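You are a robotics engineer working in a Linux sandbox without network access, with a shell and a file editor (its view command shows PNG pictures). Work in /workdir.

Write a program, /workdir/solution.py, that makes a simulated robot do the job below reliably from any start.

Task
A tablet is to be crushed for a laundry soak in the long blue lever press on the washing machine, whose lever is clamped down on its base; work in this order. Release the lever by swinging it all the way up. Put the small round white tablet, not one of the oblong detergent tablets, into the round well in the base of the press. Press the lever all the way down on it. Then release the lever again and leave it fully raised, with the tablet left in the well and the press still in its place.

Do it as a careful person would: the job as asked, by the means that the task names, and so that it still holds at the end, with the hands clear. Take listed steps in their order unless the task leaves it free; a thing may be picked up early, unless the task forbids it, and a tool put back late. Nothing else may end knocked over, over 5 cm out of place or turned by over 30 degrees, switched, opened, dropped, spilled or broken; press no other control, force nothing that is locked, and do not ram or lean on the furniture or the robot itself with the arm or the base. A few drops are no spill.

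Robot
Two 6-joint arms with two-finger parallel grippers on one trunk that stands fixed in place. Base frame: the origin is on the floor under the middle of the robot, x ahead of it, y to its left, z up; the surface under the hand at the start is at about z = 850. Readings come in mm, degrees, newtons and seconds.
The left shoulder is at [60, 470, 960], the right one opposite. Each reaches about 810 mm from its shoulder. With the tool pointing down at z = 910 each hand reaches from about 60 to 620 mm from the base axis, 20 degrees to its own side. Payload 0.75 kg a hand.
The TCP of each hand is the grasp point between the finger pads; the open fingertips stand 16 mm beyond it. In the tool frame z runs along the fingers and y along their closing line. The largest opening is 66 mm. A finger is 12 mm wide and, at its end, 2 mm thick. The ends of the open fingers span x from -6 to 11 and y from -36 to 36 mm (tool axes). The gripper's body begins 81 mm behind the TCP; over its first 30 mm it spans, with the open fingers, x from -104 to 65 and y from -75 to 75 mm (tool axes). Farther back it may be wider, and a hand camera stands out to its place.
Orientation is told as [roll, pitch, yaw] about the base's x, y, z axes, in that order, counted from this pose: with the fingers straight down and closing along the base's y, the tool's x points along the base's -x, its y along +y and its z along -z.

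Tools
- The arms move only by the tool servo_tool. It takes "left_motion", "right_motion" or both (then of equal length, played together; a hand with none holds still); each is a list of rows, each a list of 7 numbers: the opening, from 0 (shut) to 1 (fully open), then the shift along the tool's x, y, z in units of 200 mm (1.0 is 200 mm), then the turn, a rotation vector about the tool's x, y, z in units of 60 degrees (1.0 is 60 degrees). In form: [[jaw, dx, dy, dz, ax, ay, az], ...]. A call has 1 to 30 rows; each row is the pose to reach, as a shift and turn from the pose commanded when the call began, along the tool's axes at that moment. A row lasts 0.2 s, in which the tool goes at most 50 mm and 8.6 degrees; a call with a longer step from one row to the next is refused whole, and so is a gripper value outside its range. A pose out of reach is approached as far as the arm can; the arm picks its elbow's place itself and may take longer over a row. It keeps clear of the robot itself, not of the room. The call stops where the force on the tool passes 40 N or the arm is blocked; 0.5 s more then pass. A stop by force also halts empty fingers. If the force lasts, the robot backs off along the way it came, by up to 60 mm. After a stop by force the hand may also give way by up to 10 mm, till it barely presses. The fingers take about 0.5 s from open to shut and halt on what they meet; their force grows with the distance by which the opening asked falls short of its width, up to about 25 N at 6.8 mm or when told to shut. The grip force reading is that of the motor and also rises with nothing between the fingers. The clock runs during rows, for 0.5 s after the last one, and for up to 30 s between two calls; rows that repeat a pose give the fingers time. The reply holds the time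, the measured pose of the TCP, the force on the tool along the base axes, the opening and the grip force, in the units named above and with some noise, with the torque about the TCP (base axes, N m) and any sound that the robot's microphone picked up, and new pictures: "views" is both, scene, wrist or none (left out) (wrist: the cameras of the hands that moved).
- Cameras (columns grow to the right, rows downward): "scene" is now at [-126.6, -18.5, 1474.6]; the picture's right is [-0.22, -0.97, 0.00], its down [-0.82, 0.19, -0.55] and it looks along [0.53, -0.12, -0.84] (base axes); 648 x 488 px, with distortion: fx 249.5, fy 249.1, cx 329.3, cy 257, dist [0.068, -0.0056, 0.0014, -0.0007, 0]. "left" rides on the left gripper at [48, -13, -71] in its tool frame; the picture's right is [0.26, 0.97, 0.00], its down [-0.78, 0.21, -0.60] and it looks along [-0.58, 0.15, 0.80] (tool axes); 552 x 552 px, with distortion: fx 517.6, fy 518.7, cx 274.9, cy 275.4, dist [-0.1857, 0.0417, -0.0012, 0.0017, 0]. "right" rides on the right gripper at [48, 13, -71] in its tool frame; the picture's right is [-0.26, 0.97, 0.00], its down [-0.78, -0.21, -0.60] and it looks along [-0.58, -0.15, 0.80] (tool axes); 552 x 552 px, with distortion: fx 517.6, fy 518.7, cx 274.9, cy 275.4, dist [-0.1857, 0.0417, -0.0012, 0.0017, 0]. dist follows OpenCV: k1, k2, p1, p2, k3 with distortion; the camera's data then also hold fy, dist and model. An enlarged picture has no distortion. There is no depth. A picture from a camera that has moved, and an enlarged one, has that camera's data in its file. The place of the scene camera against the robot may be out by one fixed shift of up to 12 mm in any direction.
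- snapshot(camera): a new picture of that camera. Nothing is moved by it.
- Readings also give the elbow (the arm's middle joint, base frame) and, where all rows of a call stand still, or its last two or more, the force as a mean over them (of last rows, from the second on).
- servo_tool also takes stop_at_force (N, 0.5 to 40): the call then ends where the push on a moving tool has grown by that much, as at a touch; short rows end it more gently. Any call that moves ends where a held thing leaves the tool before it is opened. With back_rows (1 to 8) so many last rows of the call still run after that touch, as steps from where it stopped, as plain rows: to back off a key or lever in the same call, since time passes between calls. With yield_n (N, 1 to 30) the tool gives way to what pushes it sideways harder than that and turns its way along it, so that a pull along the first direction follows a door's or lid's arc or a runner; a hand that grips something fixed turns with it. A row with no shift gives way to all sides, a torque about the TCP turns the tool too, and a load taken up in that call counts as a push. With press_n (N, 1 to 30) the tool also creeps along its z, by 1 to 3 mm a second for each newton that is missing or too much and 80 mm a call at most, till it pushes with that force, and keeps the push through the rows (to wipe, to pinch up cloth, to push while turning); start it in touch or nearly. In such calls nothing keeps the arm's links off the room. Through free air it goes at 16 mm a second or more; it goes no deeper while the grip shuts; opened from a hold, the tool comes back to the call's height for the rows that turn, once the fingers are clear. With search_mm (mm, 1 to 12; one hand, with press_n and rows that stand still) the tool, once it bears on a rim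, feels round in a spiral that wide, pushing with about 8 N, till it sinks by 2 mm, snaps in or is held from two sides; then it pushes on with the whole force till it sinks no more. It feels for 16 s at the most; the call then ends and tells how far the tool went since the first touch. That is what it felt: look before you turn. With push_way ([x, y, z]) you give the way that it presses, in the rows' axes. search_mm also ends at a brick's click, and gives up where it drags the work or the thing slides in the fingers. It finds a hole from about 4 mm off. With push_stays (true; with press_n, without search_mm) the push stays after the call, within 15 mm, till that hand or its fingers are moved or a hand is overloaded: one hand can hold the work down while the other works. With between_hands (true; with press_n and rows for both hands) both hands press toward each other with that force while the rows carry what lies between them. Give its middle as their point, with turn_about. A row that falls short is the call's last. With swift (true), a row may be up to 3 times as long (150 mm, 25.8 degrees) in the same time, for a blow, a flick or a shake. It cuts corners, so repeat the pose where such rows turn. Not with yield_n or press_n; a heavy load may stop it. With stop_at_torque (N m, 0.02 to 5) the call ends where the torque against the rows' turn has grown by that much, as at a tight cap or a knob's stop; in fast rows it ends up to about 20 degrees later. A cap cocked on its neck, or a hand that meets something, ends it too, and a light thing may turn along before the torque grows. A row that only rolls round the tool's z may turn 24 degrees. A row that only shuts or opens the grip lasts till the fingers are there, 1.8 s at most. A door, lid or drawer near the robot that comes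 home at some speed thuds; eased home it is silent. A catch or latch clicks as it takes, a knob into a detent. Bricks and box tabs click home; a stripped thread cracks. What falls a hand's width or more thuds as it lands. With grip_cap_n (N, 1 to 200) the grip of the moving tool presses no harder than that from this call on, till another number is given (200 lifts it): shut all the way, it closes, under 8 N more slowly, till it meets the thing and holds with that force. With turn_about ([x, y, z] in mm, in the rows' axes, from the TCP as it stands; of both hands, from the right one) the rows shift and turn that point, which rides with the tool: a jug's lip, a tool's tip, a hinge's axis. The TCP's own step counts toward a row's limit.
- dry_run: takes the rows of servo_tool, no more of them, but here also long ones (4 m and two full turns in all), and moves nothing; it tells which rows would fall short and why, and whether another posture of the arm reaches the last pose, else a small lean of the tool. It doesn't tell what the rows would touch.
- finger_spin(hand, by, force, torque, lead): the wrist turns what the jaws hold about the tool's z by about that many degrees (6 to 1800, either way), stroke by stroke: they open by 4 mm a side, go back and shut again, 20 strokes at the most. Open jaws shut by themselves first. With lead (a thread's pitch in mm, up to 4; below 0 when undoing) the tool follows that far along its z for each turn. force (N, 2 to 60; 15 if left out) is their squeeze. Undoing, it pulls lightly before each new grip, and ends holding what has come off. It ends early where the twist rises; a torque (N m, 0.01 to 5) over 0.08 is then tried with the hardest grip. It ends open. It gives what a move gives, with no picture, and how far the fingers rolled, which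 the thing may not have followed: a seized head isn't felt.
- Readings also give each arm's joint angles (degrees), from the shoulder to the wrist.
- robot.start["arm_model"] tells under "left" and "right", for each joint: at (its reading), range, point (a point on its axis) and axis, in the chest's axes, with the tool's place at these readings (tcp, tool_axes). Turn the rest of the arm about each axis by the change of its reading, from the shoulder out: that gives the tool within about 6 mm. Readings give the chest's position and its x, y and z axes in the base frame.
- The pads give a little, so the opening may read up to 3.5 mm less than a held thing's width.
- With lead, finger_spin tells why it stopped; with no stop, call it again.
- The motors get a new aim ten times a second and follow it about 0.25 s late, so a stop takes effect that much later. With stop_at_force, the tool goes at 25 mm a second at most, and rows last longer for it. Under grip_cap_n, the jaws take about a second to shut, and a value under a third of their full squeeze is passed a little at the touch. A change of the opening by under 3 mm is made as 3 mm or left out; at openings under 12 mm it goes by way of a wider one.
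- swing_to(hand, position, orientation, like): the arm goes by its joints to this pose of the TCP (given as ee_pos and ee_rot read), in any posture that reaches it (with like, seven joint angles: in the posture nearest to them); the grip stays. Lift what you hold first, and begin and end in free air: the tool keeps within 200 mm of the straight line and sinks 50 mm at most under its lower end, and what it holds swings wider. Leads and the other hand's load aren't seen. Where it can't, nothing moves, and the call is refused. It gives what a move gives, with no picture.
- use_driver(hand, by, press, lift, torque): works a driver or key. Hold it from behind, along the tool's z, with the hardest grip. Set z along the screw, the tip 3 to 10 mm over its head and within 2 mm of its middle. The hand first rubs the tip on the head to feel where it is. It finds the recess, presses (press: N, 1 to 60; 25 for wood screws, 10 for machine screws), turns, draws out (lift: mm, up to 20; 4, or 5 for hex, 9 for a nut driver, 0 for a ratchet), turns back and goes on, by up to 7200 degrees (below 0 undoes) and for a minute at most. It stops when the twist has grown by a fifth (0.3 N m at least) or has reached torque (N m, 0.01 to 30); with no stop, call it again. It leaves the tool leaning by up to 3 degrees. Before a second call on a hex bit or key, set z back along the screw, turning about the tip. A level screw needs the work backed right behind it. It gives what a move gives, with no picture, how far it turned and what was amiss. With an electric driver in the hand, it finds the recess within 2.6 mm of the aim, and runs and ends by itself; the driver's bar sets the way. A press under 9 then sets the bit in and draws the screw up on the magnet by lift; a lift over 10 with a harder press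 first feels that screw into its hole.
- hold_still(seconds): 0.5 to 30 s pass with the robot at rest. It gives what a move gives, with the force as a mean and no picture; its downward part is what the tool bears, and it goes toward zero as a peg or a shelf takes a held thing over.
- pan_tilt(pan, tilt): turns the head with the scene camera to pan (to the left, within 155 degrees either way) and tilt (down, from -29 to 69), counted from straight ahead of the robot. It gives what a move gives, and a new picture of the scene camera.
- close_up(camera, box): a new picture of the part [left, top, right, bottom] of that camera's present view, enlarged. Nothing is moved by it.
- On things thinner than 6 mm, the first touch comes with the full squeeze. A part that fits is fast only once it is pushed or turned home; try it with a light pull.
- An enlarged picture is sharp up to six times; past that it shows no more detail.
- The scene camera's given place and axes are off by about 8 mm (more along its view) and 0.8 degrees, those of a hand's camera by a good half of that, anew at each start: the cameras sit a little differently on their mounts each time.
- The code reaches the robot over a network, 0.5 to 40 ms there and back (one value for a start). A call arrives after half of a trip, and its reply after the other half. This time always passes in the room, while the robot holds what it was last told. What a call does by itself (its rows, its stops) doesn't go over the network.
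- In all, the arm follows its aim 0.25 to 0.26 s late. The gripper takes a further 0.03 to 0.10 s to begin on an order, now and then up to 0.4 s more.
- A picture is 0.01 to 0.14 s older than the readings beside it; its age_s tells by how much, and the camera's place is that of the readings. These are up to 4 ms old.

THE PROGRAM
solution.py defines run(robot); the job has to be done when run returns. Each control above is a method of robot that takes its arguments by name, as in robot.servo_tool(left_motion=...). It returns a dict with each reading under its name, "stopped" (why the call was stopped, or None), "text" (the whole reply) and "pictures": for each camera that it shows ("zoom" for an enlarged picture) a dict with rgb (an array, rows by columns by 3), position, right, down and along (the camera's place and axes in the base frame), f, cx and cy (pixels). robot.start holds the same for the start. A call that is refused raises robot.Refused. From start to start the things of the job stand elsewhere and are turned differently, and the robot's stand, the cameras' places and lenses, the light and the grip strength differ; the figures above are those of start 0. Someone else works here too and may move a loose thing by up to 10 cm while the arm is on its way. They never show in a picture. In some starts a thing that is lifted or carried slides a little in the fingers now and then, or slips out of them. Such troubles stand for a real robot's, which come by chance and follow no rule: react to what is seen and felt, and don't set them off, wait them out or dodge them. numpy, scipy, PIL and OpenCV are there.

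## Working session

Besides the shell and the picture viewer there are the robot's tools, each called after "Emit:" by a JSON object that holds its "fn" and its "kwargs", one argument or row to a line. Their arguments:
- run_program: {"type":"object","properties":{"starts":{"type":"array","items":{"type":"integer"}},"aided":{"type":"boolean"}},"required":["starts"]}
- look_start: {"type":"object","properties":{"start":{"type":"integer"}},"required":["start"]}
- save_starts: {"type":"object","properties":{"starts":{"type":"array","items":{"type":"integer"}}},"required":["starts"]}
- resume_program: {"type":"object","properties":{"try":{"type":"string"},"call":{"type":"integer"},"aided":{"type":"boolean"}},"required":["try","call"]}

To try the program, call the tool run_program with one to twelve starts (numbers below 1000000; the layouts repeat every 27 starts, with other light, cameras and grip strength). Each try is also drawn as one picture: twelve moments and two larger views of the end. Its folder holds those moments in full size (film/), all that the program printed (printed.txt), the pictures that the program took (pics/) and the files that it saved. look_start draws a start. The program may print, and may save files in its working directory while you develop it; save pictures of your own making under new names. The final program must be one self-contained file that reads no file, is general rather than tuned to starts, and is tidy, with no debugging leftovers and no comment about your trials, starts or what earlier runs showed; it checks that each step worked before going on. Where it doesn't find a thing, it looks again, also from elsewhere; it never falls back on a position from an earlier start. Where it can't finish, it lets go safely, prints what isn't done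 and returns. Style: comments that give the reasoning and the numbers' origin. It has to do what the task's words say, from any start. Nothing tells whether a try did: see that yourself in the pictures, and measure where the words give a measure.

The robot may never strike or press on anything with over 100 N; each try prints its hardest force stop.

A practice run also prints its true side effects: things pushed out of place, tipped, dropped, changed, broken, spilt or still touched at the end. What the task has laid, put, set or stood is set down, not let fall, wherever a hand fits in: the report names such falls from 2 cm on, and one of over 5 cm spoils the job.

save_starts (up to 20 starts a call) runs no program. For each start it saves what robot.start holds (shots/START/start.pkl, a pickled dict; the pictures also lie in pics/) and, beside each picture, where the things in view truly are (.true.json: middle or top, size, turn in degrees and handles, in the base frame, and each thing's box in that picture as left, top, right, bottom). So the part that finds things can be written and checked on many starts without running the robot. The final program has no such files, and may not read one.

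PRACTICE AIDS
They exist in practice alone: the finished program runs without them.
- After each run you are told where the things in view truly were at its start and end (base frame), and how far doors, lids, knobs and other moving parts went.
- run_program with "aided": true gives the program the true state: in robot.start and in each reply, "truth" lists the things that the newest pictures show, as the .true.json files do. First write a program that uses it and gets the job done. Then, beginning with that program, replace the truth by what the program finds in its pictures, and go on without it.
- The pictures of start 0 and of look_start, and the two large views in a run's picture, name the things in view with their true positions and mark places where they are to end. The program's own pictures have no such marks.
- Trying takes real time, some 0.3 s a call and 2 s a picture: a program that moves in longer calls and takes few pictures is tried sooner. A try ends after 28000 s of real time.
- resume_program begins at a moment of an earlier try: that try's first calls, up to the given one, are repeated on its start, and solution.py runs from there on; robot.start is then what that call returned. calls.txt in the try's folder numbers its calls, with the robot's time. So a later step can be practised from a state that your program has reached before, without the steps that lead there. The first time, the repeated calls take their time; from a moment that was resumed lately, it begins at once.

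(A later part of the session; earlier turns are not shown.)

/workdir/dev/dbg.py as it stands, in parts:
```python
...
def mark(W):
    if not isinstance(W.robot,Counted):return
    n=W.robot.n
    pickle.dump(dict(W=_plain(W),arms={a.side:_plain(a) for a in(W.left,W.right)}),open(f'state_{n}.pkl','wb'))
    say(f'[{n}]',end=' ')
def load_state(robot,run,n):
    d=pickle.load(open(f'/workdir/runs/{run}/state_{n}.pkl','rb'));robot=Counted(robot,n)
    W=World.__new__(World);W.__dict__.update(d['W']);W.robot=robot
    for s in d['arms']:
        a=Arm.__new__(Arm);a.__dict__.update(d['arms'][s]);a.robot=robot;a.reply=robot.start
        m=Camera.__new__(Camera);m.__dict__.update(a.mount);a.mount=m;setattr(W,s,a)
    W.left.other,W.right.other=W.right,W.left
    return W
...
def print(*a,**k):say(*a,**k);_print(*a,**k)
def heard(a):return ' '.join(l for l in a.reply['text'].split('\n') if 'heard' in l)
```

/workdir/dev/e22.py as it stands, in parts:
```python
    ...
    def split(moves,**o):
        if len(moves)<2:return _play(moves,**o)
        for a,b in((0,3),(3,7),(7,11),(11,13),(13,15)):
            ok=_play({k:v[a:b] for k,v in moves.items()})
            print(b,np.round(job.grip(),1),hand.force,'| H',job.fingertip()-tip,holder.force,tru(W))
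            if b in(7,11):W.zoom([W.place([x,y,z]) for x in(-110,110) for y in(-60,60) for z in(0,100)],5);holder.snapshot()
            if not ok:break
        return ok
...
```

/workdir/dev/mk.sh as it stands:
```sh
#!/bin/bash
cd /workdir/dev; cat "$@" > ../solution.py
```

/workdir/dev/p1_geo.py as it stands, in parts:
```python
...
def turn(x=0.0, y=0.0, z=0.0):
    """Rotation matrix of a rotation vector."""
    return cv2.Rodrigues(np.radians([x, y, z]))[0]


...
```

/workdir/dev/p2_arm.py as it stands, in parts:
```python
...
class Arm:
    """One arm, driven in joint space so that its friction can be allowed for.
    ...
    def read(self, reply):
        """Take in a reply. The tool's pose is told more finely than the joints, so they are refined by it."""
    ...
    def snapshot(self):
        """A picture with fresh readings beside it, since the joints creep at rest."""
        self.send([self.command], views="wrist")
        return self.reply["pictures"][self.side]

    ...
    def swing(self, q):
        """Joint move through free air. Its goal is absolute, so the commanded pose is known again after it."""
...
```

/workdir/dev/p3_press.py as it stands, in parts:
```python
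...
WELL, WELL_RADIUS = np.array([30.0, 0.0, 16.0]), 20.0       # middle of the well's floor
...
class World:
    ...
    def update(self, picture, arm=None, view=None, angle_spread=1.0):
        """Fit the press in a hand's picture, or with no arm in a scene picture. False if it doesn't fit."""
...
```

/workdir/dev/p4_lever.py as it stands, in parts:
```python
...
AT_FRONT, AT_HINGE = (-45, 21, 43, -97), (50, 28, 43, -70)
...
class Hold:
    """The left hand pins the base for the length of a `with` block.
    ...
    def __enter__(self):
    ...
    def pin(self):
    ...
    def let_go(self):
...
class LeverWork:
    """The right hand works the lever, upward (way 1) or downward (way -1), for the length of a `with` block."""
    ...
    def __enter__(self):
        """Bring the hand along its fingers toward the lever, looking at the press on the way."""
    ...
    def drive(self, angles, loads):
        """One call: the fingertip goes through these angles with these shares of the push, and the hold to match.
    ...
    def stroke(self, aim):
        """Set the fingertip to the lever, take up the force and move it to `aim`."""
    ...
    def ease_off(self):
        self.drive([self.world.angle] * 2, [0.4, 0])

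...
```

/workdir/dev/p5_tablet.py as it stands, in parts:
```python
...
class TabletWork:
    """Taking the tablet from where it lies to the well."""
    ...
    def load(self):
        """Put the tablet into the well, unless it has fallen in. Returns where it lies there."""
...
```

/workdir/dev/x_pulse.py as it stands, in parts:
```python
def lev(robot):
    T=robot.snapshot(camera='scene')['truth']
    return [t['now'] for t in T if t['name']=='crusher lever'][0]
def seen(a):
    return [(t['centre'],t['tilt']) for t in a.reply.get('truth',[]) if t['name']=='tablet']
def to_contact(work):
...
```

```bash
cd /workdir/dev; for f in e66 e67 e68 e69; do echo "## $f"; cat $f.py; done; cat ../runs/113_start34/printed.txt
```

```text
## e66

def run(robot):
    t=robot.start['time']
    W=load_state(robot,*{142.9:('092_start24',107)}.get(round(t,1),('093_start34',106)))
    mark(W)
    press_down(W)
    mark(W)
## e67

def rejoin(robot,run,n):
    W=load_state(robot,run,n)
    for a in (W.left,W.right):
        a.read(robot.start);a.command=a.q+SAG
    return W
def run(robot):
    W=rejoin(robot,'115_start24',107);L,R=W.left,W.right;W.angle=9.;W.state[:2]+=[4,-3]
    R.go(R.pose[0]+40*UP)
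    with suppress(Slip):W.side_look()
    t0=robot.start['time'];print(t0,tabs(robot))
    o=mv(robot,'left',[0,0,45],3,0);print(o['time'],o['left_ee_pos'],robot.start['left_ee_pos'])
    for i in range(24):
        t=robot.hold_still(seconds=.5 if i<14 else 2)['time'];r=tabs(robot)
        if r[0] and r[0][0][2]<0:print('GONE',round(t-o['time'],1),r);return
    print('stays',t-o['time'],r)
## e68
def run(robot):
    print(robot.start['time'],tabs(robot))
    for d in ([0,10,10],[0,10,10],[0,20,20],[0,40,40],[0,80,60]):
        o=mv(robot,'left',d,4,0)
        if watch(robot,f"{o['left_ee_pos']}",[1,2,5]):return
## e69
def run(robot):
    W=load_state(robot,'092_start24',107)
    print(pulses(W,[1.5,2,2.5,3,3.5,4,4.5,5,6],[2]*9,True))
f 3240.7688016224242
1.0 27.15/-25.9 26.98/-25.8 26.94/-25.6 26.71/-25.4 26.17/-25.0 Fz [3.96, -0.39, 18.33]
0.75 26.18/-24.9 26.12/-24.9 26.01/-24.8 25.81/-24.6 25.53/-24.3 Fz [4.96, 1.95, 12.91]
0.5 25.51/-24.3 25.47/-24.2 25.33/-24.2 25.23/-24.0 25.02/-23.8 Fz [3.38, -0.93, 8.27]
0.25 25.05/-23.8 24.98/-23.8 25.00/-23.7 24.92/-23.7 24.79/-23.5 Fz [4.16, 1.06, 3.99]
22.8 23.55 -22.4; 20.8 22.37 -21.2; 18.8 20.59 -19.3; 16.8 18.89 -17.7; 14.8 16.55 -15.3; 12.8 14.43 -13.1; 12.3 14.14 -12.9; 11.8 13.01 -11.8; 11.3 12.58 -11.3; 10.8 12.15 -10.9; 10.3 11.6 -10.3; 9.8 11.04 -9.8; on 11.04/-9.8 11.00/-9.7 10.95/-9.6 10.87/-9.6 10.75/-9.5 10.63/-9.3 10.49/-9.2 10.25/-9.0 10.04/-8.8 9.73/-8.5 9.44/-8.2 Fz [1.61, -1.38, 17.71]
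off 9.51/-8.2 9.52/-8.2 9.55/-8.2 9.57/-8.3 9.62/-8.3 9.69/-8.3 9.77/-8.4 Fz [1.48, 1.0, 1.18]
free 393.4 GONE [-8.8, ([438.0, 32.0], 1.0)]
(([-24716.0, 40790.0, -99997.0], 1), [-8.8, ([438.0, 32.0], 1.0)])
```

```bash
cd /workdir/dev; cat > x_lab.py <<'EOF'

import glob,os,re
def auto_state(robot):
    t=robot.start['time'];best=(9,)
    for f in glob.glob('/workdir/runs/*/state_*.pkl'):
        run=f.split('/')[-2];n=int(re.findall(r'state_(\d+)',f)[0])
        if int(run[:3])<92:continue
        try:L=[l.split() for l in open(f'/workdir/runs/{run}/calls.txt')]
        except OSError:continue
        for l in L:
            if l and l[0]==str(n):
                d=abs(float(l[1])-t)
                if d<.3:
                    q=pickle.load(open(f,'rb'))['arms']['right']['q']
                    d+=np.abs(q-np.array(robot.start['right_joint angles'])[Arm.JOINTS]).max()
                    if d<best[0]:best=(d,run,n)
    return best[1],best[2]
def save_lab(W,hold,work):
    W.lab=dict(hold={k:v for k,v in hold.__dict__.items() if k not in('world','hand')},work={k:v for k,v in work.__dict__.items() if k not in('world','hand','hold')})
    mark(W);print('lab',W.robot.n)
def restore(robot):
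    W=load_state(robot,*auto_state(robot))
    hold=Hold(W,AT_HINGE);hold.__dict__.update(W.lab['hold'])
    work=LeverWork(hold,-1);work.__dict__.update(W.lab['work'])
    return W,hold,work
def prepare(robot):
    W=load_state(robot,*auto_state(robot))
    hold=Hold(W,AT_HINGE).__enter__();work=LeverWork(hold,-1).__enter__()
    work.swing(21)
    aim=W.angle+1;work.stroke(aim);tr=[]
    while lev(W.robot)<-11.5:
        aim-=1;work.drive([aim]*2,[1,1]);tr.append(W.angle-aim)
    W.free=np.median(tr[-5:]);W.aim=aim
    print(f'f{W.friction:.0f} free {W.free:.2f}',np.round(tr,2).tolist(),lev(W.robot),f'felt {W.angle:.2f}')
    save_lab(W,hold,work)
def both(robot):
    T=robot.snapshot(camera='right')['truth']+robot.snapshot(camera='scene')['truth']
    l=[t['now'] for t in T if t['name']=='crusher lever'][0]
    p=[t for t in T if t['name']=='pill crusher'][0]
    t=[t for t in T if t['name']=='tablet']
    if not t:return l,'T?'
    t=t[0]
    if t['centre'][2]<-9e4:return l,'POWDER'
    if t['centre'][2]<0:return l,'BROKEN'
    d=turn(z=p['yaw']+90).T@(np.array(t['centre'])-p['centre'])
    return l,f"T{d[0]:.0f},{d[1]:.0f}/{t['tilt']}"
def mf(a):return np.array(a.reply.get(a.side+'_mean force',a.force))
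EOF
cat > e71.py <<'EOF'
def run(robot):prepare(robot)
EOF
./mk.sh p1_geo.py p2_arm.py p3_press.py p4_lever.py p5_tablet.py p6_main.py dbg.py h55.py x_pulse.py x_lab.py e71.py; python -c "import ast;ast.parse(open('/workdir/solution.py').read())"
```

```text
(no output)
```

Emit:
{"fn": "resume_program", "kwargs": {
  "try": "121_start39",
  "call": 101,
  "aided": true
}}

```text
start 39: the program ran to its end; ended at 206 s after 74 calls; force stops 0; side effects: pill crusher is still touched; crusher lever is still touched; picture: runs/122_start39/film.png
truly, at the start (base frame, mm): crusher lever middle [471.0, 0.0, 885.0], turned to 0.0 degrees (shut -100.0, open 0.0); tablet middle [464.0, -120.0, 879.0], turned 90.0 degrees; pill crusher top [504.0, 0.0, 863.0], turned -90.0 degrees; gall soap bar middle [464.0, -120.0, 863.0], turned 90.0 degrees; button middle [484.0, 100.0, 852.0], turned 90.0 degrees; pill crusher middle [474.0, 0.0, 872.0], turned -90.0 degrees; washing machine program dial middle [299.0, -65.0, 776.0], turned to -0.0 degrees (shut 0.0, open 315.0); sponge middle [500.0, -280.0, 866.0]; washing machine soap drawer middle [390.0, 116.0, 770.0], slid to 0.0 (shut 0.0, open 200.0); washing machine power button middle [307.0, -220.0, 760.0], slid to -0.0 (shut 0.0, open 2.0); tumble dryer start button middle [287.0, 305.0, 760.0], slid to -0.0 (shut 0.0, open 2.0); washing machine start button middle [307.0, -325.0, 760.0], slid to -0.0 (shut 0.0, open 2.0)
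truly, at the end (base frame, mm): crusher lever middle [477.0, 0.0, 901.0], turned to -10.7 degrees (shut -100.0, open 0.0); tablet middle [502.0, -1.0, 869.0], turned 96.0 degrees; pill crusher top [509.0, 0.0, 863.0], turned -90.0 degrees; pill crusher middle [479.0, 0.0, 872.0], turned -90.0 degrees; button middle [484.0, 100.0, 852.0], turned 90.0 degrees; dosing cup middle [634.0, 140.0, 880.0], turned 90.0 degrees; gall soap bar middle [464.0, -116.0, 863.0], turned 90.0 degrees; washing machine program dial middle [299.0, -65.0, 776.0], turned to -0.0 degrees (shut 0.0, open 315.0); washing machine soap drawer middle [390.0, 116.0, 770.0], slid to 0.0 (shut 0.0, open 200.0); laundry liquid bottle middle [734.0, 20.0, 959.0], turned -90.0 degrees; washing machine power button middle [307.0, -220.0, 760.0], slid to -0.0 (shut 0.0, open 2.0); bottle cap middle [734.0, 20.0, 1063.0], turned -90.0 degrees; sponge middle [500.0, -280.0, 866.0]; detergent tablet middle [775.0, -170.0, 861.0], turned 96.0 degrees; tablet tub middle [754.0, -200.0, 872.0], turned 90.0 degrees; washer tap middle [833.0, 0.0, 1020.0], turned to 90.0 degrees (shut 0.0, open 90.0)
truly, parts that move: crusher lever turns from -100 (shut) to 0 (open) degrees: 0 at the start, -100 to 0 on the way, -10.7 at the end; washing machine program dial turns from 0 (shut) to 315 (open) degrees: -0 at the start, -0 to -0 on the way, -0 at the end; washing machine soap drawer slides from 0 (shut) to 200 (open) mm: 0 at the start, 0 to 0 on the way, 0 at the end; washing machine power button slides from 0 (shut) to 2 (open) mm: -0 at the start, -0 to -0 on the way, -0 at the end; tumble dryer start button slides from 0 (shut) to 2 (open) mm: -0 at the start, -0 to -0 on the way, -0 at the end; washing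 machine start button slides from 0 (shut) to 2 (open) mm: -0 at the start, -0 to -0 on the way, -0 at the end; tumble dryer power button slides from 0 (shut) to 2 (open) mm: -0 at the start, -0 to -0 on the way, -0 at the end; washer tap turns from 0 (shut) to 90 (open) degrees: 90 at the start, 90 to 90 on the way, 90 at the end
f1601 free -0.72 [-0.73, -0.41, -0.37, -0.49, -0.72, -0.72, -0.82, -0.44, -0.57, -0.82] -10.7 felt 11.57
lab 175
```

Emit:
{"fn": "resume_program", "kwargs": {
  "try": "121_start35",
  "call": 106,
  "aided": true
}}

```text
start 35: the program ran to its end; ended at 215 s after 73 calls; force stops 0; side effects: pill crusher is still touched; crusher lever is still touched; picture: runs/123_start35/film.png
truly, at the start (base frame, mm): crusher lever middle [487.0, 3.0, 885.0], turned to 0.0 degrees (shut -100.0, open 0.0); tablet middle [480.0, -117.0, 879.0], turned 90.0 degrees; pill crusher top [520.0, 3.0, 863.0], turned -90.0 degrees; gall soap bar middle [480.0, -117.0, 863.0], turned 90.0 degrees; button middle [500.0, 103.0, 852.0], turned 90.0 degrees; pill crusher middle [490.0, 3.0, 872.0], turned -90.0 degrees; washing machine program dial middle [349.0, -115.0, 776.0], turned to -0.0 degrees (shut 0.0, open 315.0); tumble dryer start button middle [337.0, 255.0, 760.0], slid to -0.0 (shut 0.0, open 2.0); washing machine soap drawer middle [440.0, 66.0, 770.0], slid to 0.0 (shut 0.0, open 200.0); washing machine power button middle [357.0, -270.0, 760.0], slid to -0.0 (shut 0.0, open 2.0)
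truly, at the end (base frame, mm): crusher lever middle [486.0, 3.0, 902.0], turned to -11.4 degrees (shut -100.0, open 0.0); tablet middle [509.0, 5.0, 869.0], turned 96.0 degrees; pill crusher top [517.0, 5.0, 863.0], turned -86.0 degrees; pill crusher middle [487.0, 3.0, 872.0], turned -86.0 degrees; button middle [500.0, 103.0, 852.0], turned 90.0 degrees; washing machine soap drawer middle [440.0, 66.0, 770.0], slid to 0.0 (shut 0.0, open 200.0); dosing cup middle [650.0, 143.0, 880.0], turned 90.0 degrees; gall soap bar middle [481.0, -115.0, 863.0], turned 90.0 degrees; washing machine program dial middle [349.0, -115.0, 776.0], turned to -0.0 degrees (shut 0.0, open 315.0); laundry liquid bottle middle [750.0, 23.0, 959.0], turned -90.0 degrees; bottle cap middle [750.0, 23.0, 1063.0], turned -90.0 degrees; tumble dryer start button middle [337.0, 255.0, 760.0], slid to -0.0 (shut 0.0, open 2.0); cleaning cloth middle [518.0, 352.0, 853.0], its own corners [[629.0, 238.0, 854.0], [634.0, 455.0, 853.0], [414.0, 462.0, 854.0], [409.0, 244.0, 853.0]], 100% lying open; detergent tablet middle [791.0, -167.0, 861.0], turned 96.0 degrees; tablet tub middle [770.0, -197.0, 872.0], turned 90.0 degrees; sponge middle [550.0, -330.0, 866.0]
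truly, parts that move: crusher lever turns from -100 (shut) to 0 (open) degrees: 0 at the start, -100 to 0 on the way, -11.4 at the end; washing machine program dial turns from 0 (shut) to 315 (open) degrees: -0 at the start, -0 to -0 on the way, -0 at the end; tumble dryer start button slides from 0 (shut) to 2 (open) mm: -0 at the start, -0 to -0 on the way, -0 at the end; washing machine soap drawer slides from 0 (shut) to 200 (open) mm: 0 at the start, 0 to 0 on the way, 0 at the end; washing machine power button slides from 0 (shut) to 2 (open) mm: -0 at the start, -0 to -0 on the way, -0 at the end; tumble dryer power button slides from 0 (shut) to 2 (open) mm: -0 at the start, -0 to -0 on the way, -0 at the end; tumble dryer program dial turns from 0 (shut) to 315 (open) degrees: -0 at the start, -0 to -0 on the way, -0 at the end; washing machine start button slides from 0 (shut) to 2 (open) mm: -0 at the start, -0 to -0 on the way, -0 at the end
f3244 free -0.64 [-0.73, -0.7, -0.27, -0.37, -0.44, -0.73, -0.11, -0.56, -0.74, -0.64] -11.4 felt 11.87
lab 179
```

```bash
cd /workdir/dev; cat >> x_lab.py <<'EOF'
def touch(W,work):
    aim=W.aim
    while True:
        aim-=.5;work.drive([aim]*2,[1,1])
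        if W.angle-aim>W.free+.7:break
    print('contact',f'{W.angle:.2f} tr{W.angle-aim-W.free:.2f}',both(W.robot))
    return W.angle
def hands_off(W,hold,wait=3):
    hold.let_go();W.robot.hold_still(seconds=wait);r=both(W.robot)
    if r[1][0]=='T':hold.pin()
    return r
def stairs(W,hold,work,c,levels,calls):
    for e in levels:
        a=c-W.free-e;s=''
        work.drive([c,c,a,a],[.2,.6,1,1])
        for k in range(calls):
            if k:work.drive([a],[1])
            if k in(0,calls-1):
                r=both(W.robot);s+=f' | {W.angle:.2f} x{W.angle-a-W.free:.2f} F{np.linalg.norm(W.right.force):.0f} {r[0]} {r[1]} {heard(W.right)}'
        work.ease_off();r=both(W.robot);s+=f' | off {r[0]} {r[1]}'
        r=hands_off(W,hold);print(f'e{e}{s} | free {r[0]} {r[1]}')
        if r[1] in('POWDER','BROKEN'):return
EOF
cat > e72.py <<'EOF'
def run(robot):
    W,hold,work=restore(robot)
    c=touch(W,work);work.ease_off()
    stairs(W,hold,work,c,[1,1.5,2,2.5,3,3.5,4,4.5,5],4)
EOF
./mk.sh p1_geo.py p2_arm.py p3_press.py p4_lever.py p5_tablet.py p6_main.py dbg.py h55.py x_pulse.py x_lab.py e72.py
```

```text
(no output)
```

Emit:
{"fn": "resume_program", "kwargs": {
  "try": "122_start39",
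  "call": 175,
  "aided": true
}}

```text
start 39: the program ran to its end; ended at 461 s after 324 calls; force stops 1, the hardest at 40 N; side effects: tablet broken; picture: runs/124_start39/film.png
truly, at the start (base frame, mm): crusher lever middle [471.0, 0.0, 885.0], turned to 0.0 degrees (shut -100.0, open 0.0); tablet middle [464.0, -120.0, 879.0], turned 90.0 degrees; pill crusher top [504.0, 0.0, 863.0], turned -90.0 degrees; gall soap bar middle [464.0, -120.0, 863.0], turned 90.0 degrees; button middle [484.0, 100.0, 852.0], turned 90.0 degrees; pill crusher middle [474.0, 0.0, 872.0], turned -90.0 degrees; washing machine program dial middle [299.0, -65.0, 776.0], turned to -0.0 degrees (shut 0.0, open 315.0); sponge middle [500.0, -280.0, 866.0]; washing machine soap drawer middle [390.0, 116.0, 770.0], slid to 0.0 (shut 0.0, open 200.0); washing machine power button middle [307.0, -220.0, 760.0], slid to -0.0 (shut 0.0, open 2.0); tumble dryer start button middle [287.0, 305.0, 760.0], slid to -0.0 (shut 0.0, open 2.0); washing machine start button middle [307.0, -325.0, 760.0], slid to -0.0 (shut 0.0, open 2.0)
truly, at the end (base frame, mm): crusher lever middle [475.0, 1.0, 899.0], turned to -9.5 degrees (shut -100.0, open 0.0); tablet middle [-10700.0, 58800.0, -59997.0], turned 95.0 degrees; pill crusher top [507.0, 0.0, 863.0], turned -92.0 degrees; pill crusher middle [477.0, 1.0, 872.0], turned -92.0 degrees; button middle [484.0, 100.0, 852.0], turned 90.0 degrees; gall soap bar middle [464.0, -116.0, 863.0], turned 90.0 degrees; dosing cup middle [634.0, 140.0, 880.0], turned 90.0 degrees; washing machine program dial middle [299.0, -65.0, 776.0], turned to -0.0 degrees (shut 0.0, open 315.0); washing machine soap drawer middle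 [390.0, 116.0, 770.0], slid to 0.0 (shut 0.0, open 200.0); cleaning cloth middle [468.0, 402.0, 853.0], its own corners [[579.0, 288.0, 854.0], [584.0, 505.0, 853.0], [364.0, 512.0, 854.0], [359.0, 294.0, 853.0]], 100% lying open; washing machine power button middle [307.0, -220.0, 760.0], slid to -0.0 (shut 0.0, open 2.0); laundry liquid bottle middle [734.0, 20.0, 959.0], turned -90.0 degrees; bottle cap middle [734.0, 20.0, 1063.0], turned -90.0 degrees; sponge middle [500.0, -280.0, 866.0]; tumble dryer start button middle [287.0, 305.0, 760.0], slid to -0.0 (shut 0.0, open 2.0); face cloth middle [728.0, 402.0, 853.0], its own corners [[827.0, 298.0, 853.0], [833.0, 496.0, 854.0], [634.0, 502.0, 854.0], [628.0, 305.0, 854.0]], 100% lying open
truly, parts that move: crusher lever turns from -100 (shut) to 0 (open) degrees: 0 at the start, -100 to 0 on the way, -9.5 at the end; washing machine program dial turns from 0 (shut) to 315 (open) degrees: -0 at the start, -0 to -0 on the way, -0 at the end; washing machine soap drawer slides from 0 (shut) to 200 (open) mm: 0 at the start, 0 to 0 on the way, 0 at the end; washing machine power button slides from 0 (shut) to 2 (open) mm: -0 at the start, -0 to -0 on the way, -0 at the end; tumble dryer start button slides from 0 (shut) to 2 (open) mm: -0 at the start, -0 to -0 on the way, -0 at the end; washing machine start button slides from 0 (shut) to 2 (open) mm: -0 at the start, -0 to -0 on the way, -0 at the end; washer tap turns from 0 (shut) to 90 (open) degrees: 90 at the start, 90 to 90 on the way, 90 at the end; spray bottle trigger turns from 0 (shut) to 20 (open) degrees: -0 at the start, -0 to -0 on the way, -0 at the end
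contact 9.67 tr1.00 (-8.7, 'T?')
e1 | 9.57 x0.90 F10 -8.6 T?  | 9.51 x0.84 F9 -8.5 T?  | off -8.9 T? | free -8.9 T?
e1.5 | 9.50 x1.34 F13 -8.5 T?  | 9.41 x1.24 F13 -8.4 T?  | off -8.8 T? | free -8.8 T?
e2 | 9.35 x1.69 F11 -8.3 T?  | 9.24 x1.57 F13 -8.2 T?  | off -8.7 T? | free -8.7 T?
e2.5 | 9.24 x2.07 F14 -8.1 T?  | 9.16 x1.99 F14 -8.1 T?  | off -8.7 T? | free -8.6 T?
e3 | 9.12 x2.45 F16 -8.0 T?  | 9.03 x2.36 F15 -8.0 T?  | off -8.6 T? | free -8.6 T?
e3.5 | 8.99 x2.82 F16 -8.0 T?  | 8.91 x2.74 F17 -7.9 T?  | off -8.6 T? | free -8.5 T?
e4 | 9.07 x3.41 F15 -8.0 T?  | 9.04 x3.37 F13 -7.9 T?  | off -8.5 T? | free -8.5 T?
e4.5 | 8.92 x3.75 F18 -7.9 T?  | 8.86 x3.69 F17 -7.8 T?  | off -11.0 T? | free -11.0 T?
e5 | 9.82 x5.15 F21 -8.8 BROKEN  | 9.75 x5.08 F18 -8.7 BROKEN  | off -9.5 BROKEN | free -9.5 BROKEN
```

Emit:
{"fn": "resume_program", "kwargs": {
  "try": "123_start35",
  "call": 179,
  "aided": true
}}

```text
start 35: the program ran to its end; ended at 469 s after 318 calls; force stops 0; side effects: pill crusher is still touched; picture: runs/125_start35/film.png
truly, at the start (base frame, mm): crusher lever middle [487.0, 3.0, 885.0], turned to 0.0 degrees (shut -100.0, open 0.0); tablet middle [480.0, -117.0, 879.0], turned 90.0 degrees; pill crusher top [520.0, 3.0, 863.0], turned -90.0 degrees; gall soap bar middle [480.0, -117.0, 863.0], turned 90.0 degrees; button middle [500.0, 103.0, 852.0], turned 90.0 degrees; pill crusher middle [490.0, 3.0, 872.0], turned -90.0 degrees; washing machine program dial middle [349.0, -115.0, 776.0], turned to -0.0 degrees (shut 0.0, open 315.0); tumble dryer start button middle [337.0, 255.0, 760.0], slid to -0.0 (shut 0.0, open 2.0); washing machine soap drawer middle [440.0, 66.0, 770.0], slid to 0.0 (shut 0.0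, open 200.0); washing machine power button middle [357.0, -270.0, 760.0], slid to -0.0 (shut 0.0, open 2.0)
truly, at the end (base frame, mm): crusher lever middle [485.0, 8.0, 885.0], turned to 0.0 degrees (shut -100.0, open 0.0); pill crusher top [518.0, 8.0, 863.0], turned -90.0 degrees; pill crusher middle [488.0, 8.0, 872.0], turned -90.0 degrees; button middle [500.0, 103.0, 852.0], turned 90.0 degrees; washing machine soap drawer middle [440.0, 66.0, 770.0], slid to 0.0 (shut 0.0, open 200.0); dosing cup middle [650.0, 143.0, 880.0], turned 90.0 degrees; gall soap bar middle [481.0, -115.0, 863.0], turned 90.0 degrees; washing machine program dial middle [349.0, -115.0, 776.0], turned to -0.0 degrees (shut 0.0, open 315.0); laundry liquid bottle middle [750.0, 23.0, 959.0], turned -90.0 degrees; bottle cap middle [750.0, 23.0, 1063.0], turned -90.0 degrees; tumble dryer start button middle [337.0, 255.0, 760.0], slid to -0.0 (shut 0.0, open 2.0); cleaning cloth middle [518.0, 352.0, 853.0], its own corners [[629.0, 238.0, 854.0], [634.0, 455.0, 853.0], [414.0, 462.0, 854.0], [409.0, 244.0, 853.0]], 100% lying open; detergent tablet middle [791.0, -167.0, 861.0], turned 96.0 degrees; tablet tub middle [770.0, -197.0, 872.0], turned 90.0 degrees; sponge middle [550.0, -330.0, 866.0]; detergent tablet middle [791.0, -227.0, 861.0], turned 90.0 degrees
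truly, parts that move: crusher lever turns from -100 (shut) to 0 (open) degrees: 0 at the start, -100 to 0 on the way, 0 at the end; washing machine program dial turns from 0 (shut) to 315 (open) degrees: -0 at the start, -0 to -0 on the way, -0 at the end; tumble dryer start button slides from 0 (shut) to 2 (open) mm: -0 at the start, -0 to -0 on the way, -0 at the end; washing machine soap drawer slides from 0 (shut) to 200 (open) mm: 0 at the start, 0 to 0 on the way, 0 at the end; washing machine power button slides from 0 (shut) to 2 (open) mm: -0 at the start, -0 to -0 on the way, -0 at the end; tumble dryer power button slides from 0 (shut) to 2 (open) mm: -0 at the start, -0 to -0 on the way, -0 at the end; washer tap turns from 0 (shut) to 90 (open) degrees: 90 at the start, 90 to 90 on the way, 90 at the end; washing machine start button slides from 0 (shut) to 2 (open) mm: -0 at the start, -0 to -0 on the way, -0 at the end
contact 9.08 tr0.71 (-8.6, 'T?')
e1 | 8.94 x0.86 F22 -8.5 T?  | 8.80 x0.72 F21 -8.4 T?  | off -8.7 T? | free -8.7 T?
e1.5 | 8.78 x1.20 F21 -8.2 T?  | 8.66 x1.08 F22 -8.1 T?  | off -8.8 T? | free -8.7 T?
e2 | 6.69 x-0.39 F20 -6.0 T?  | 6.60 x-0.48 F20 -5.9 T?  | off -5.9 T? | free -5.7 T?
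e2.5 | 4.38 x-2.20 F19 -3.7 T?  | 4.26 x-2.33 F20 -3.6 T?  | off -3.6 T? | free -3.5 T?
e3 | 2.64 x-3.44 F19 -2.0 T?  | 2.58 x-3.50 F16 -1.9 T?  | off -1.8 T? | free -1.2 T?
e3.5 | 0.70 x-4.88 F17 0.0 T?  | 0.74 x-4.84 F13 0.0 T?  | off 0.0 T? | free 0.0 T?
e4 | 0.67 x-4.41 F14 0.0 T?  | 0.68 x-4.41 F15 0.0 T?  | off 0.0 T? | free 0.0 T?
e4.5 | 0.63 x-3.96 F16 0.0 T?  | 0.63 x-3.95 F16 0.0 T?  | off 0.0 T? | free 0.0 T?
e5 | 0.62 x-3.46 F17 0.0 T?  | 0.62 x-3.46 F15 0.0 T?  | off 0.0 T? | free 0.0 T?
```

```bash
cd /workdir; for s in 35 36 37 38 39 40; do echo "#### $s"; awk '/contact/{exit} {print}' runs/121_start$s/log.txt | grep -v '^>\([0-9]\|1[0-9]\|2[0-9]\)\.' | cut -c1-130; done
```

```text
#### 35
side view 0.0 [492.8   9.6] 0.3 L0.0 P490,3/0
[14] pin [-44.4  21.6  11.3]
>38.0 felt 37.51 f3000 H[-0.4 -0.7 -0.2] F18,30 L-37.7 P490,2/1 
>72.0 felt 71.19 f3130 H[ 0.1 -0.4  0. ] F21,34 L-71.1 P492,2/1 
pin [-54.3   1.6  11.6]
>105.0 felt 103.54 f3344 H[ 0.1  0.2 -0.3] F20,30 L-100.0 P506,3/6 
side view 100.7 [16.  -0.2] 5.9 L-100.0 P506,2/5
drag [-16.    0.2] [-16.6   1.2   0.2] L-100.0 P489,3/5
[66] seek 0.68 [  -9.5 -124.5   16. ]
sight 0.74 [ -22.8 -121.6   29. ] 26.0 T[480.0, -117.0, 879.0]/0
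approach [(0, (30, -18)), (0, (30, 20)), (0, (30, -40)), (0, (15, -40)), (0, (35, 45)), (0, (15, 45))]
close 0.8 [-0.5  0.5  3. ]
down 4 [0.2 0.6 1.5] [-2.8  1.4  9.7]
grip 16.7 9.3 [ 0.6 -0.2  1.9]
carry 16.7 T[481.0, -118.0, 884.0]/1
carry 16.7 T[512.0, 9.0, 883.0]/1
down 4 [0.1 0.5 0.6] [2.  0.3 9.3]
seat 0.59 [22.6  1.5 19. ] T[511.0, 7.0, 869.0]/0 L-99.9 P489,5/5
[106] pin [49.3 28.  12.4]
>72.0 felt 71.09 f3344 H[-0.2 -0.5 -0.5] F30,31 L-72.0 P488,3/4 
>38.0 felt 37.00 f3104 H[-0.2 -0.2 -0.4] F17,32 L-37.4 P488,3/4 
#### 36
side view -0.1 [459.5   1.3] 0.1 L0.0 P456,0/0
[14] pin [-45.4  21.2   9.3]
>38.0 felt 38.62 f3000 H[-0.3 -0.1  0.3] F20,29 L-38.8 P456,0/0 
>72.0 felt 72.40 f2835 H[-0.   0.8  0. ] F16,30 L-72.9 P456,0/0 
pin [-56.    2.4   9. ]
>105.0 felt 100.24 f2730 H[7.1 5.1 0.2] F23,31 L-100.0 P465,6/2 
side view 100.6 [10.7  4.7] 2.3 L-100.0 P465,6/2
drag [-10.7  -4.7] [-12.3  -3.4  -0.2] L-100.0 P453,3/2
[67] seek 0.78 [  -0.8 -124.5   16. ]
sight 0.71 [ -17.4 -128.3   29. ] 26.0 T[446.0, -120.0, 879.0]/0
approach [(0, (30, -18)), (0, (30, 20)), (0, (30, -40)), (0, (15, -40)), (0, (35, 45)), (0, (15, 45))]
close 0.78 [-0.5  0.5  3. ]
down 4 [ 0.4  0.2 -1.4] [-3.1 -1.2  5.4]
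grip 16.8 8.4 [ 0.3  0.2 -0.7]
carry 16.8 T[446.0, -120.0, 890.0]/0
carry 16.8 T[478.0, 9.0, 884.0]/1
down 4 [0.7 0.7 0.3] [ 4.   3.  10.3]
seat 0.71 [23.5  1.6 19. ] T[476.0, 5.0, 869.0]/0 L-100.0 P453,3/2
[108] pin [49.1 28.7 12.2]
drag [5.1 1.6] [ 4.3  1.6 -0.1] L-100.0 P458,4/2
>72.0 felt 71.80 f2730 H[-0.9 -0.4 -0.2] F24,33 L-72.4 P457,4/1 
>38.0 felt 37.17 f2678 H[-0.2  0.   0.2] F15,30 L-36.9 P457,4/1 
#### 37
side view 0.1 [433.9 -23.1] 0.8 L0.0 P440,-26/0
[14] pin [-44.5  20.9   8.7]
>38.0 felt 38.73 f3000 H[ 0.1 -0.  -0.6] F18,29 L-38.9 P440,-26/0 
>72.0 felt 71.55 f2809 H[ 0.4  0.1 -0.8] F19,30 L-72.4 P440,-26/0 
pin [-55.3   1.8   8.7]
>105.0 felt 102.65 f2928 H[ 2.3  1.  -0.7] F28,31 L-100.0 P454,-24/2 
side view 101.0 [14.6  0.3] 2.4 L-100.0 P454,-25/2
drag [-14.6  -0.3] [-15.2   0.    0.1] L-100.0 P439,-25/2
[66] seek 0.77 [  -1.8 -124.4   16. ]
sight 0.7 [ -17.4 -128.3   29. ] 26.0 T[430.0, -146.0, 879.0]/0
approach [(0, (30, -18)), (0, (30, 20)), (0, (30, -40)), (0, (15, -40)), (0, (35, 45)), (0, (15, 45))]
close 0.79 [-1.   1.5  3. ]
down 4 [-0.7 -0.2 -0.5] [-2.8 -1.4  9.8]
grip 16.7 8.4 [-0.3 -0.2  0.5]
carry 16.7 T[429.0, -146.0, 888.0]/0
carry 16.7 T[465.0, -19.0, 885.0]/1
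down 4 [-0.3  0.2  0.4] [-4.6 -9.2  7. ]
seat 0.7 [23.5  1.5 19. ] T[462.0, -22.0, 869.0]/0 L-99.9 P438,-24/1
[103] pin [50.8 27.7 12.2]
drag [5.8 0.3] [ 4.7 -0.7  0.3] L-100.0 P445,-26/0
>72.0 felt 70.28 f2928 H[-1.  -0.3 -0.6] F19,29 L-71.0 P443,-26/0 
>38.0 felt 37.88 f2476 H[-0.1  0.  -0.7] F17,28 L-37.7 P442,-26/0 
#### 38
side view -0.0 [380.8  10.1] -0.1 L0.0 P385,0/0
[14] pin [-45.1  21.1  10. ]
>38.0 felt 40.13 f3000 H[ 0.1 -0.2 -0.3] F17,27 L-40.2 P385,0/0 
>72.0 felt 72.77 f2438 H[ 0.1 -0.1 -0.4] F14,26 L-73.5 P385,0/0 
pin [-54.9   2.4   9.8]
>105.0 felt 99.32 f2234 H[ 8.   3.7 -0.9] F32,29 L-100.0 P395,5/1 
side view 100.7 [8.8 3.5] 0.9 L-100.0 P394,4/1
drag [-8.8 -3.5] [-10.4  -2.9   0.1] L-100.0 P383,1/1
[65] seek 0.79 [  -0.9 -124.    16. ]
sight 0.75 [ -11.9 -126.3   29. ] 26.0 T[375.0, -120.0, 879.0]/0
approach [(0, (30, -18)), (0, (30, 20)), (0, (30, -40)), (0, (15, -40)), (0, (35, 45)), (0, (15, 45))]
close 0.75 [-1.  1.  3.]
down 4 [1.1 1.  1.7] [ 0.   1.9 12.8]
grip 17.0 8.6 [0.8 1.3 2.1]
carry 17.0 T[374.0, -120.0, 887.0]/1
carry 17.0 T[406.0, 4.0, 882.0]/1
down 4 [0.3 1.2 0.4] [3.  4.1 9.2]
seat 0.69 [22.5  0.9 19. ] T[406.0, 3.0, 869.0]/0 L-100.0 P383,2/1
[99] pin [51.  27.  13.3]
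drag [ 6.8 -0.4] [ 5.9 -0.8  0.1] L-100.0 P390,-1/0
>72.0 felt 70.60 f2234 H[-0.6 -0.1 -0.4] F15,29 L-71.5 P389,-1/0 
>38.0 felt 37.26 f1866 H[-0.1  0.1 -0.5] F13,27 L-37.4 P389,-1/0 
#### 39
side view -0.0 [473.6   6.2] 0.1 L0.0 P474,0/0
[14] pin [-44.4  22.1   9.5]
>38.0 felt 40.54 f3000 H[ 0.3  0.2 -0.5] F17,29 L-41.0 P474,0/0 
>72.0 felt 72.11 f2330 H[ 0.3 -0.2 -0.5] F16,30 L-73.1 P474,1/0 
pin [-55.    2.4   9.6]
>105.0 felt 100.08 f2301 H[ 6.2  3.9 -0.7] F27,29 L-100.0 P485,6/2 
side view 101.2 [11.2  5.2] 2.3 L-100.0 P485,5/2
drag [-11.2  -5.2] [-11.5  -3.1  -0.2] L-100.0 P474,2/2
[68] seek 0.79 [  -2.8 -125.9   16. ]
sight 0.75 [ -15.9 -126.9   29. ] 26.0 T[464.0, -120.0, 879.0]/0
approach [(0, (30, -18)), (0, (30, 20)), (0, (30, -40)), (0, (15, -40)), (0, (35, 45)), (0, (15, 45))]
close 0.77 [-1.  1.  3.]
down 4 [1.  1.1 0.6] [ 2.5  4.4 11.8]
grip 16.8 9.3 [0.9 1.3 1.4]
carry 16.8 T[464.0, -119.0, 887.0]/1
carry 16.8 T[497.0, 7.0, 883.0]/1
down 4 [ 0.8 -0.1  0.6] [ 0.6  0.  11. ]
seat 0.64 [23.5  0.6 19. ] T[497.0, 5.0, 869.0]/0 L-100.0 P475,5/2
[101] pin [52.  28.2 12.4]
drag [ 4.1 -2.9] [ 3.2 -2.2 -0.1] L-100.0 P479,1/1
>72.0 felt 69.35 f2301 H[-0.3 -0.3 -0.6] F13,32 L-70.1 P478,1/0 
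>38.0 felt 37.39 f1603 H[-0.3  0.  -0.8] F14,29 L-37.4 P477,1/0 
#### 40
side view 0.1 [449.8   3.2] -0.2 L0.0 P451,0/0
[14] pin [-44.7  21.5   9.3]
>38.0 felt 40.37 f3000 H[-0.2 -0.2 -0.3] F19,29 L-40.7 P450,1/0 
>72.0 felt 72.34 f2375 H[ 0.1  0.1 -0.3] F21,28 L-73.3 P450,1/0 
pin [-55.3   2.1   9.2]
>105.0 felt 98.93 f2285 H[ 8.4  5.2 -0.4] F36,30 L-100.0 P458,7/2 
side view 100.5 [7.9 6.3] 1.9 L-100.0 P458,7/2
drag [-7.9 -6.3] [-8.5 -5.2 -0. ] L-100.0 P450,2/2
[77] seek 0.78 [  -2.3 -124.4   16. ]
sight 0.72 [ -16.9 -126.4   29. ] 26.0 T[441.0, -120.0, 879.0]/0
approach [(0, (30, -18)), (0, (30, 20)), (0, (30, -40)), (0, (15, -40)), (0, (35, 45)), (0, (15, 45))]
close 0.77 [0.  0.5 3. ]
down 4 [ 1.7  0.7 -0. ] [ 3.7  4.1 11.1]
grip 16.8 8.7 [2.6 1.5 2.3]
carry 16.8 T[443.0, -120.0, 885.0]/1
carry 16.8 T[471.0, 6.0, 884.0]/1
down 4 [ 0.2 -0.8  1.4] [-5.8 -7.5  8. ]
seat 0.66 [22.  -0.9 19. ] T[472.0, 2.0, 869.0]/0 L-100.0 P449,2/2
[119] pin [49.9 26.8 12.4]
drag [ 5.3 -1. ] [ 5.1 -1.1 -0.2] L-100.0 P458,-1/1
>72.0 felt 69.99 f2285 H[-0.6 -0.3 -0. ] F10,32 L-70.7 P456,-2/1 
>38.0 felt 37.16 f1754 H[ 0.1 -0.  -0.4] F10,34 L-37.4 P456,-2/1 
```

```bash
cd /workdir/dev; python - <<'EOF'
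import re
s=open('x_lab.py').read()
s=s.replace("T=robot.snapshot(camera='right')['truth']+robot.snapshot(camera='scene')['truth']\n","T=robot.snapshot(camera='scene')['truth']\n    for c in('right','left'):\n        if not any(t['name']=='tablet' for t in T):T=T+robot.snapshot(camera=c)['truth']\n")
s=s.replace("def prepare(robot):\n    W=load_state(robot,*auto_state(robot))\n","def prepare(robot,W=None,stop=11.5):\n    W=W or load_state(robot,*auto_state(robot))\n").replace("<-11.5:","<-stop:").replace("    save_lab(W,hold,work)\n","    save_lab(W,hold,work);return W,hold,work\n")
s=s.replace("        if r[1] in('POWDER','BROKEN'):return","        if r[1] in('POWDER','BROKEN') or -r[0]<c-2.5 or -r[0]>c+1:return")
open('x_lab.py','w').write(s)
EOF
cat > e73.py <<'EOF'
SEAT=WELL.copy()
def run(robot):
    W=load_state(robot,*auto_state(robot))
    print(TabletWork(W).load(),both(W.robot));mark(W)
    W,hold,work=prepare(robot,W,13)
    c=touch(W,work);work.ease_off()
    stairs(W,hold,work,c,[1,1.5,2,2.5,3,3.5,4],3)
EOF
./mk.sh p1_geo.py p2_arm.py p3_press.py p4_lever.py p5_tablet.py p6_main.py dbg.py h55.py x_pulse.py x_lab.py e73.py; sed -n '/def press_and_release/,/^def run/p' p6_v3.py;  sed -n '/def press_home/,$p' p4_v3.py
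```

```text
def press_and_release(world, seat):
    """From 38 degrees down and up again, one hold does; the press is never loose while its ram is on the tablet."""
    if world.done < 3 and world.angle > WAYPOINTS[0] + 10:
        with Hold(world, AT_HINGE) as hold, LeverWork(hold, -1) as work:
            work.swing(WAYPOINTS[0])
        mark(world)
    with Hold(world, AT_FRONT) as hold:
        if world.done < 3:
            with LeverWork(hold, -1) as work:
                work.press_home(resting_angle(seat))
            check(world.angle < resting_angle(seat) + SURE, "the lever isn't down on the tablet")
            world.done = 3
        lift_lever(hold)
    world.left.park()


def run(robot):
    def press_home(self, expected):
        """Go down in small steps until the lever has stopped following the fingertip's aim: it bears on the tablet.

        1.2 degrees of extra trail are 2.5 N at the lever's end and 10 N on the tablet.
        """
        world = self.world
        aim = min(expected + 10, world.angle - 3)
        check(self.stroke(aim), "the stroke was stopped")
        free_trail = world.angle - aim
        while world.angle - aim < free_trail + 1.2 and aim > -5:
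            free_trail = min(free_trail, world.angle - aim)
            aim -= 2.0 if world.angle > expected + 5 else 0.7
            check(self.drive([aim] * 2, [1, 1]), "the stroke was stopped")
        self.ease_off()
```

Emit:
{"fn": "resume_program", "kwargs": {
  "try": "121_start39",
  "call": 68,
  "aided": true
}}

```text
start 39: the program crashed; ended at 143 s after 42 calls; force stops 0; side effects: none; picture: runs/126_start39/film.png
truly, at the start (base frame, mm): crusher lever middle [471.0, 0.0, 885.0], turned to 0.0 degrees (shut -100.0, open 0.0); tablet middle [464.0, -120.0, 879.0], turned 90.0 degrees; pill crusher top [504.0, 0.0, 863.0], turned -90.0 degrees; gall soap bar middle [464.0, -120.0, 863.0], turned 90.0 degrees; button middle [484.0, 100.0, 852.0], turned 90.0 degrees; pill crusher middle [474.0, 0.0, 872.0], turned -90.0 degrees; washing machine program dial middle [299.0, -65.0, 776.0], turned to -0.0 degrees (shut 0.0, open 315.0); sponge middle [500.0, -280.0, 866.0]; washing machine soap drawer middle [390.0, 116.0, 770.0], slid to 0.0 (shut 0.0, open 200.0); washing machine power button middle [307.0, -220.0, 760.0], slid to -0.0 (shut 0.0, open 2.0); tumble dryer start button middle [287.0, 305.0, 760.0], slid to -0.0 (shut 0.0, open 2.0); washing machine start button middle [307.0, -325.0, 760.0], slid to -0.0 (shut 0.0, open 2.0)
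truly, at the end (base frame, mm): crusher lever middle [568.0, 8.0, 968.0], turned to -99.9 degrees (shut -100.0, open 0.0); tablet middle [505.0, 7.0, 869.0], turned 98.0 degrees; pill crusher top [505.0, 6.0, 863.0], turned -88.0 degrees; pill crusher middle [475.0, 5.0, 872.0], turned -88.0 degrees; gall soap bar middle [465.0, -118.0, 863.0], turned 90.0 degrees; button middle [484.0, 100.0, 852.0], turned 90.0 degrees; washing machine program dial middle [299.0, -65.0, 776.0], turned to -0.0 degrees (shut 0.0, open 315.0); washing machine soap drawer middle [390.0, 116.0, 770.0], slid to 0.0 (shut 0.0, open 200.0); dosing cup middle [634.0, 140.0, 880.0], turned 90.0 degrees; sponge middle [500.0, -280.0, 866.0]; laundry liquid bottle middle [734.0, 20.0, 959.0], turned -90.0 degrees; bottle cap middle [734.0, 20.0, 1063.0], turned -90.0 degrees; cleaning cloth middle [468.0, 402.0, 853.0], its own corners [[579.0, 288.0, 854.0], [584.0, 505.0, 853.0], [364.0, 512.0, 854.0], [359.0, 294.0, 853.0]], 100% lying open; washing machine power button middle [307.0, -220.0, 760.0], slid to -0.0 (shut 0.0, open 2.0); tablet tub middle [754.0, -200.0, 872.0], turned 90.0 degrees; washer tap middle [833.0, 0.0, 1020.0], turned to 90.0 degrees (shut 0.0, open 90.0)
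truly, parts that move: crusher lever turns from -100 (shut) to 0 (open) degrees: 0 at the start, -100 to 0 on the way, -99.9 at the end; washing machine program dial turns from 0 (shut) to 315 (open) degrees: -0 at the start, -0 to -0 on the way, -0 at the end; washing machine soap drawer slides from 0 (shut) to 200 (open) mm: 0 at the start, 0 to 0 on the way, 0 at the end; washing machine power button slides from 0 (shut) to 2 (open) mm: -0 at the start, -0 to -0 on the way, -0 at the end; tumble dryer start button slides from 0 (shut) to 2 (open) mm: -0 at the start, -0 to -0 on the way, -0 at the end; washing machine start button slides from 0 (shut) to 2 (open) mm: -0 at the start, -0 to -0 on the way, -0 at the end; tumble dryer power button slides from 0 (shut) to 2 (open) mm: -0 at the start, -0 to -0 on the way, -0 at the end; washer tap turns from 0 (shut) to 90 (open) degrees: 90 at the start, 90 to 90 on the way, 90 at the end
Traceback (most recent call last):
  File "solution.py", line 1558, in run
    print(TabletWork(W).load(),both(W.robot));mark(W)
                               ~~~~^^^^^^^^^
  File "solution.py", line 1530, in both
    d=turn(z=p['yaw']+90).T@(np.array(t['centre'])-p['centre'])
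                                                   ~^^^^^^^^^^
KeyError: 'centre'
```

```bash
cd /workdir/dev; sed -i "s/p=\[t for t in T if t\['name'\]=='pill crusher'\]\[0\]/p=[t for t in T if t['name']=='pill crusher' and 'centre' in t][0]/" x_lab.py
./mk.sh p1_geo.py p2_arm.py p3_press.py p4_lever.py p5_tablet.py p6_main.py dbg.py h55.py x_pulse.py x_lab.py e73.py
```

```text
(no output)
```

Emit:
{"fn": "resume_program", "kwargs": {
  "try": "121_start39",
  "call": 68,
  "aided": true
}}

```text
start 39: the program ran to its end; ended at 344 s after 257 calls; force stops 1, the hardest at 40 N; side effects: tablet broken; crusher lever is still touched; picture: runs/127_start39/film.png
truly, at the start (base frame, mm): crusher lever middle [471.0, 0.0, 885.0], turned to 0.0 degrees (shut -100.0, open 0.0); tablet middle [464.0, -120.0, 879.0], turned 90.0 degrees; pill crusher top [504.0, 0.0, 863.0], turned -90.0 degrees; gall soap bar middle [464.0, -120.0, 863.0], turned 90.0 degrees; button middle [484.0, 100.0, 852.0], turned 90.0 degrees; pill crusher middle [474.0, 0.0, 872.0], turned -90.0 degrees; washing machine program dial middle [299.0, -65.0, 776.0], turned to -0.0 degrees (shut 0.0, open 315.0); sponge middle [500.0, -280.0, 866.0]; washing machine soap drawer middle [390.0, 116.0, 770.0], slid to 0.0 (shut 0.0, open 200.0); washing machine power button middle [307.0, -220.0, 760.0], slid to -0.0 (shut 0.0, open 2.0); tumble dryer start button middle [287.0, 305.0, 760.0], slid to -0.0 (shut 0.0, open 2.0); washing machine start button middle [307.0, -325.0, 760.0], slid to -0.0 (shut 0.0, open 2.0)
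truly, at the end (base frame, mm): crusher lever middle [476.0, 2.0, 903.0], turned to -12.3 degrees (shut -100.0, open 0.0); tablet middle [-10700.0, 58800.0, -59997.0], turned 95.0 degrees; pill crusher top [507.0, 1.0, 863.0], turned -91.0 degrees; pill crusher middle [477.0, 2.0, 872.0], turned -91.0 degrees; button middle [484.0, 100.0, 852.0], turned 90.0 degrees; gall soap bar middle [464.0, -117.0, 863.0], turned 90.0 degrees; dosing cup middle [634.0, 140.0, 880.0], turned 90.0 degrees; washing machine program dial middle [299.0, -65.0, 776.0], turned to -0.0 degrees (shut 0.0, open 315.0); washing machine soap drawer middle [390.0, 116.0, 770.0], slid to 0.0 (shut 0.0, open 200.0); cleaning cloth middle [468.0, 402.0, 853.0], its own corners [[579.0, 288.0, 854.0], [584.0, 505.0, 853.0], [364.0, 512.0, 854.0], [359.0, 294.0, 853.0]], 100% lying open; laundry liquid bottle middle [734.0, 20.0, 959.0], turned -90.0 degrees; washing machine power button middle [307.0, -220.0, 760.0], slid to -0.0 (shut 0.0, open 2.0); bottle cap middle [734.0, 20.0, 1063.0], turned -90.0 degrees; sponge middle [500.0, -280.0, 866.0]; tumble dryer start button middle [287.0, 305.0, 760.0], slid to -0.0 (shut 0.0, open 2.0); face cloth middle [728.0, 402.0, 853.0], its own corners [[827.0, 298.0, 853.0], [833.0, 496.0, 854.0], [634.0, 502.0, 854.0], [628.0, 305.0, 854.0]], 100% lying open
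truly, parts that move: crusher lever turns from -100 (shut) to 0 (open) degrees: 0 at the start, -100 to 0 on the way, -12.3 at the end; washing machine program dial turns from 0 (shut) to 315 (open) degrees: -0 at the start, -0 to -0 on the way, -0 at the end; washing machine soap drawer slides from 0 (shut) to 200 (open) mm: 0 at the start, 0 to 0 on the way, 0 at the end; washing machine power button slides from 0 (shut) to 2 (open) mm: -0 at the start, -0 to -0 on the way, -0 at the end; tumble dryer start button slides from 0 (shut) to 2 (open) mm: -0 at the start, -0 to -0 on the way, -0 at the end; washing machine start button slides from 0 (shut) to 2 (open) mm: -0 at the start, -0 to -0 on the way, -0 at the end; tumble dryer power button slides from 0 (shut) to 2 (open) mm: -0 at the start, -0 to -0 on the way, -0 at the end; spray bottle trigger turns from 0 (shut) to 20 (open) degrees: -0 at the start, -0 to -0 on the way, -0 at the end
[29.5  0.5 19. ] (-100.0, 'T29,-1/0')
f1593 free -0.54 [-0.66, -0.35, -0.26, -0.33, -0.4, -0.64, -0.3, -0.54, -0.61] -11.9 felt 12.74
lab 182
contact 10.76 tr0.95 (-9.9, 'T30,-1/3')
e1 | 10.64 x0.88 F10 -9.8 T29,0/3  | 10.58 x0.82 F18 -9.7 T29,-1/3  | off -10.2 T29,-1/1 | free -10.2 T28,-0/1
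e1.5 | 10.83 x1.57 F18 -9.7 T28,0/3  | 10.76 x1.50 F13 -9.7 T28,0/3  | off -10.1 T28,0/0 | free -10.1 T28,0/0
e2 | 10.38 x1.62 F13 -9.4 T28,0/4  | 10.34 x1.58 F13 -9.3 T28,0/4  | off -10.0 T28,0/1 | free -10.0 T27,0/0
e2.5 | 10.23 x1.97 F14 -9.2 T27,-1/4  | 10.18 x1.92 F14 -9.2 T27,-1/4  | off -9.9 T27,-1/0 | free -9.9 T27,-1/0
e3 | 10.07 x2.31 F17 -9.1 T27,-1/4  | 10.00 x2.24 F16 -9.1 T27,-1/4  | off -12.3 BROKEN | free -12.3 BROKEN
```

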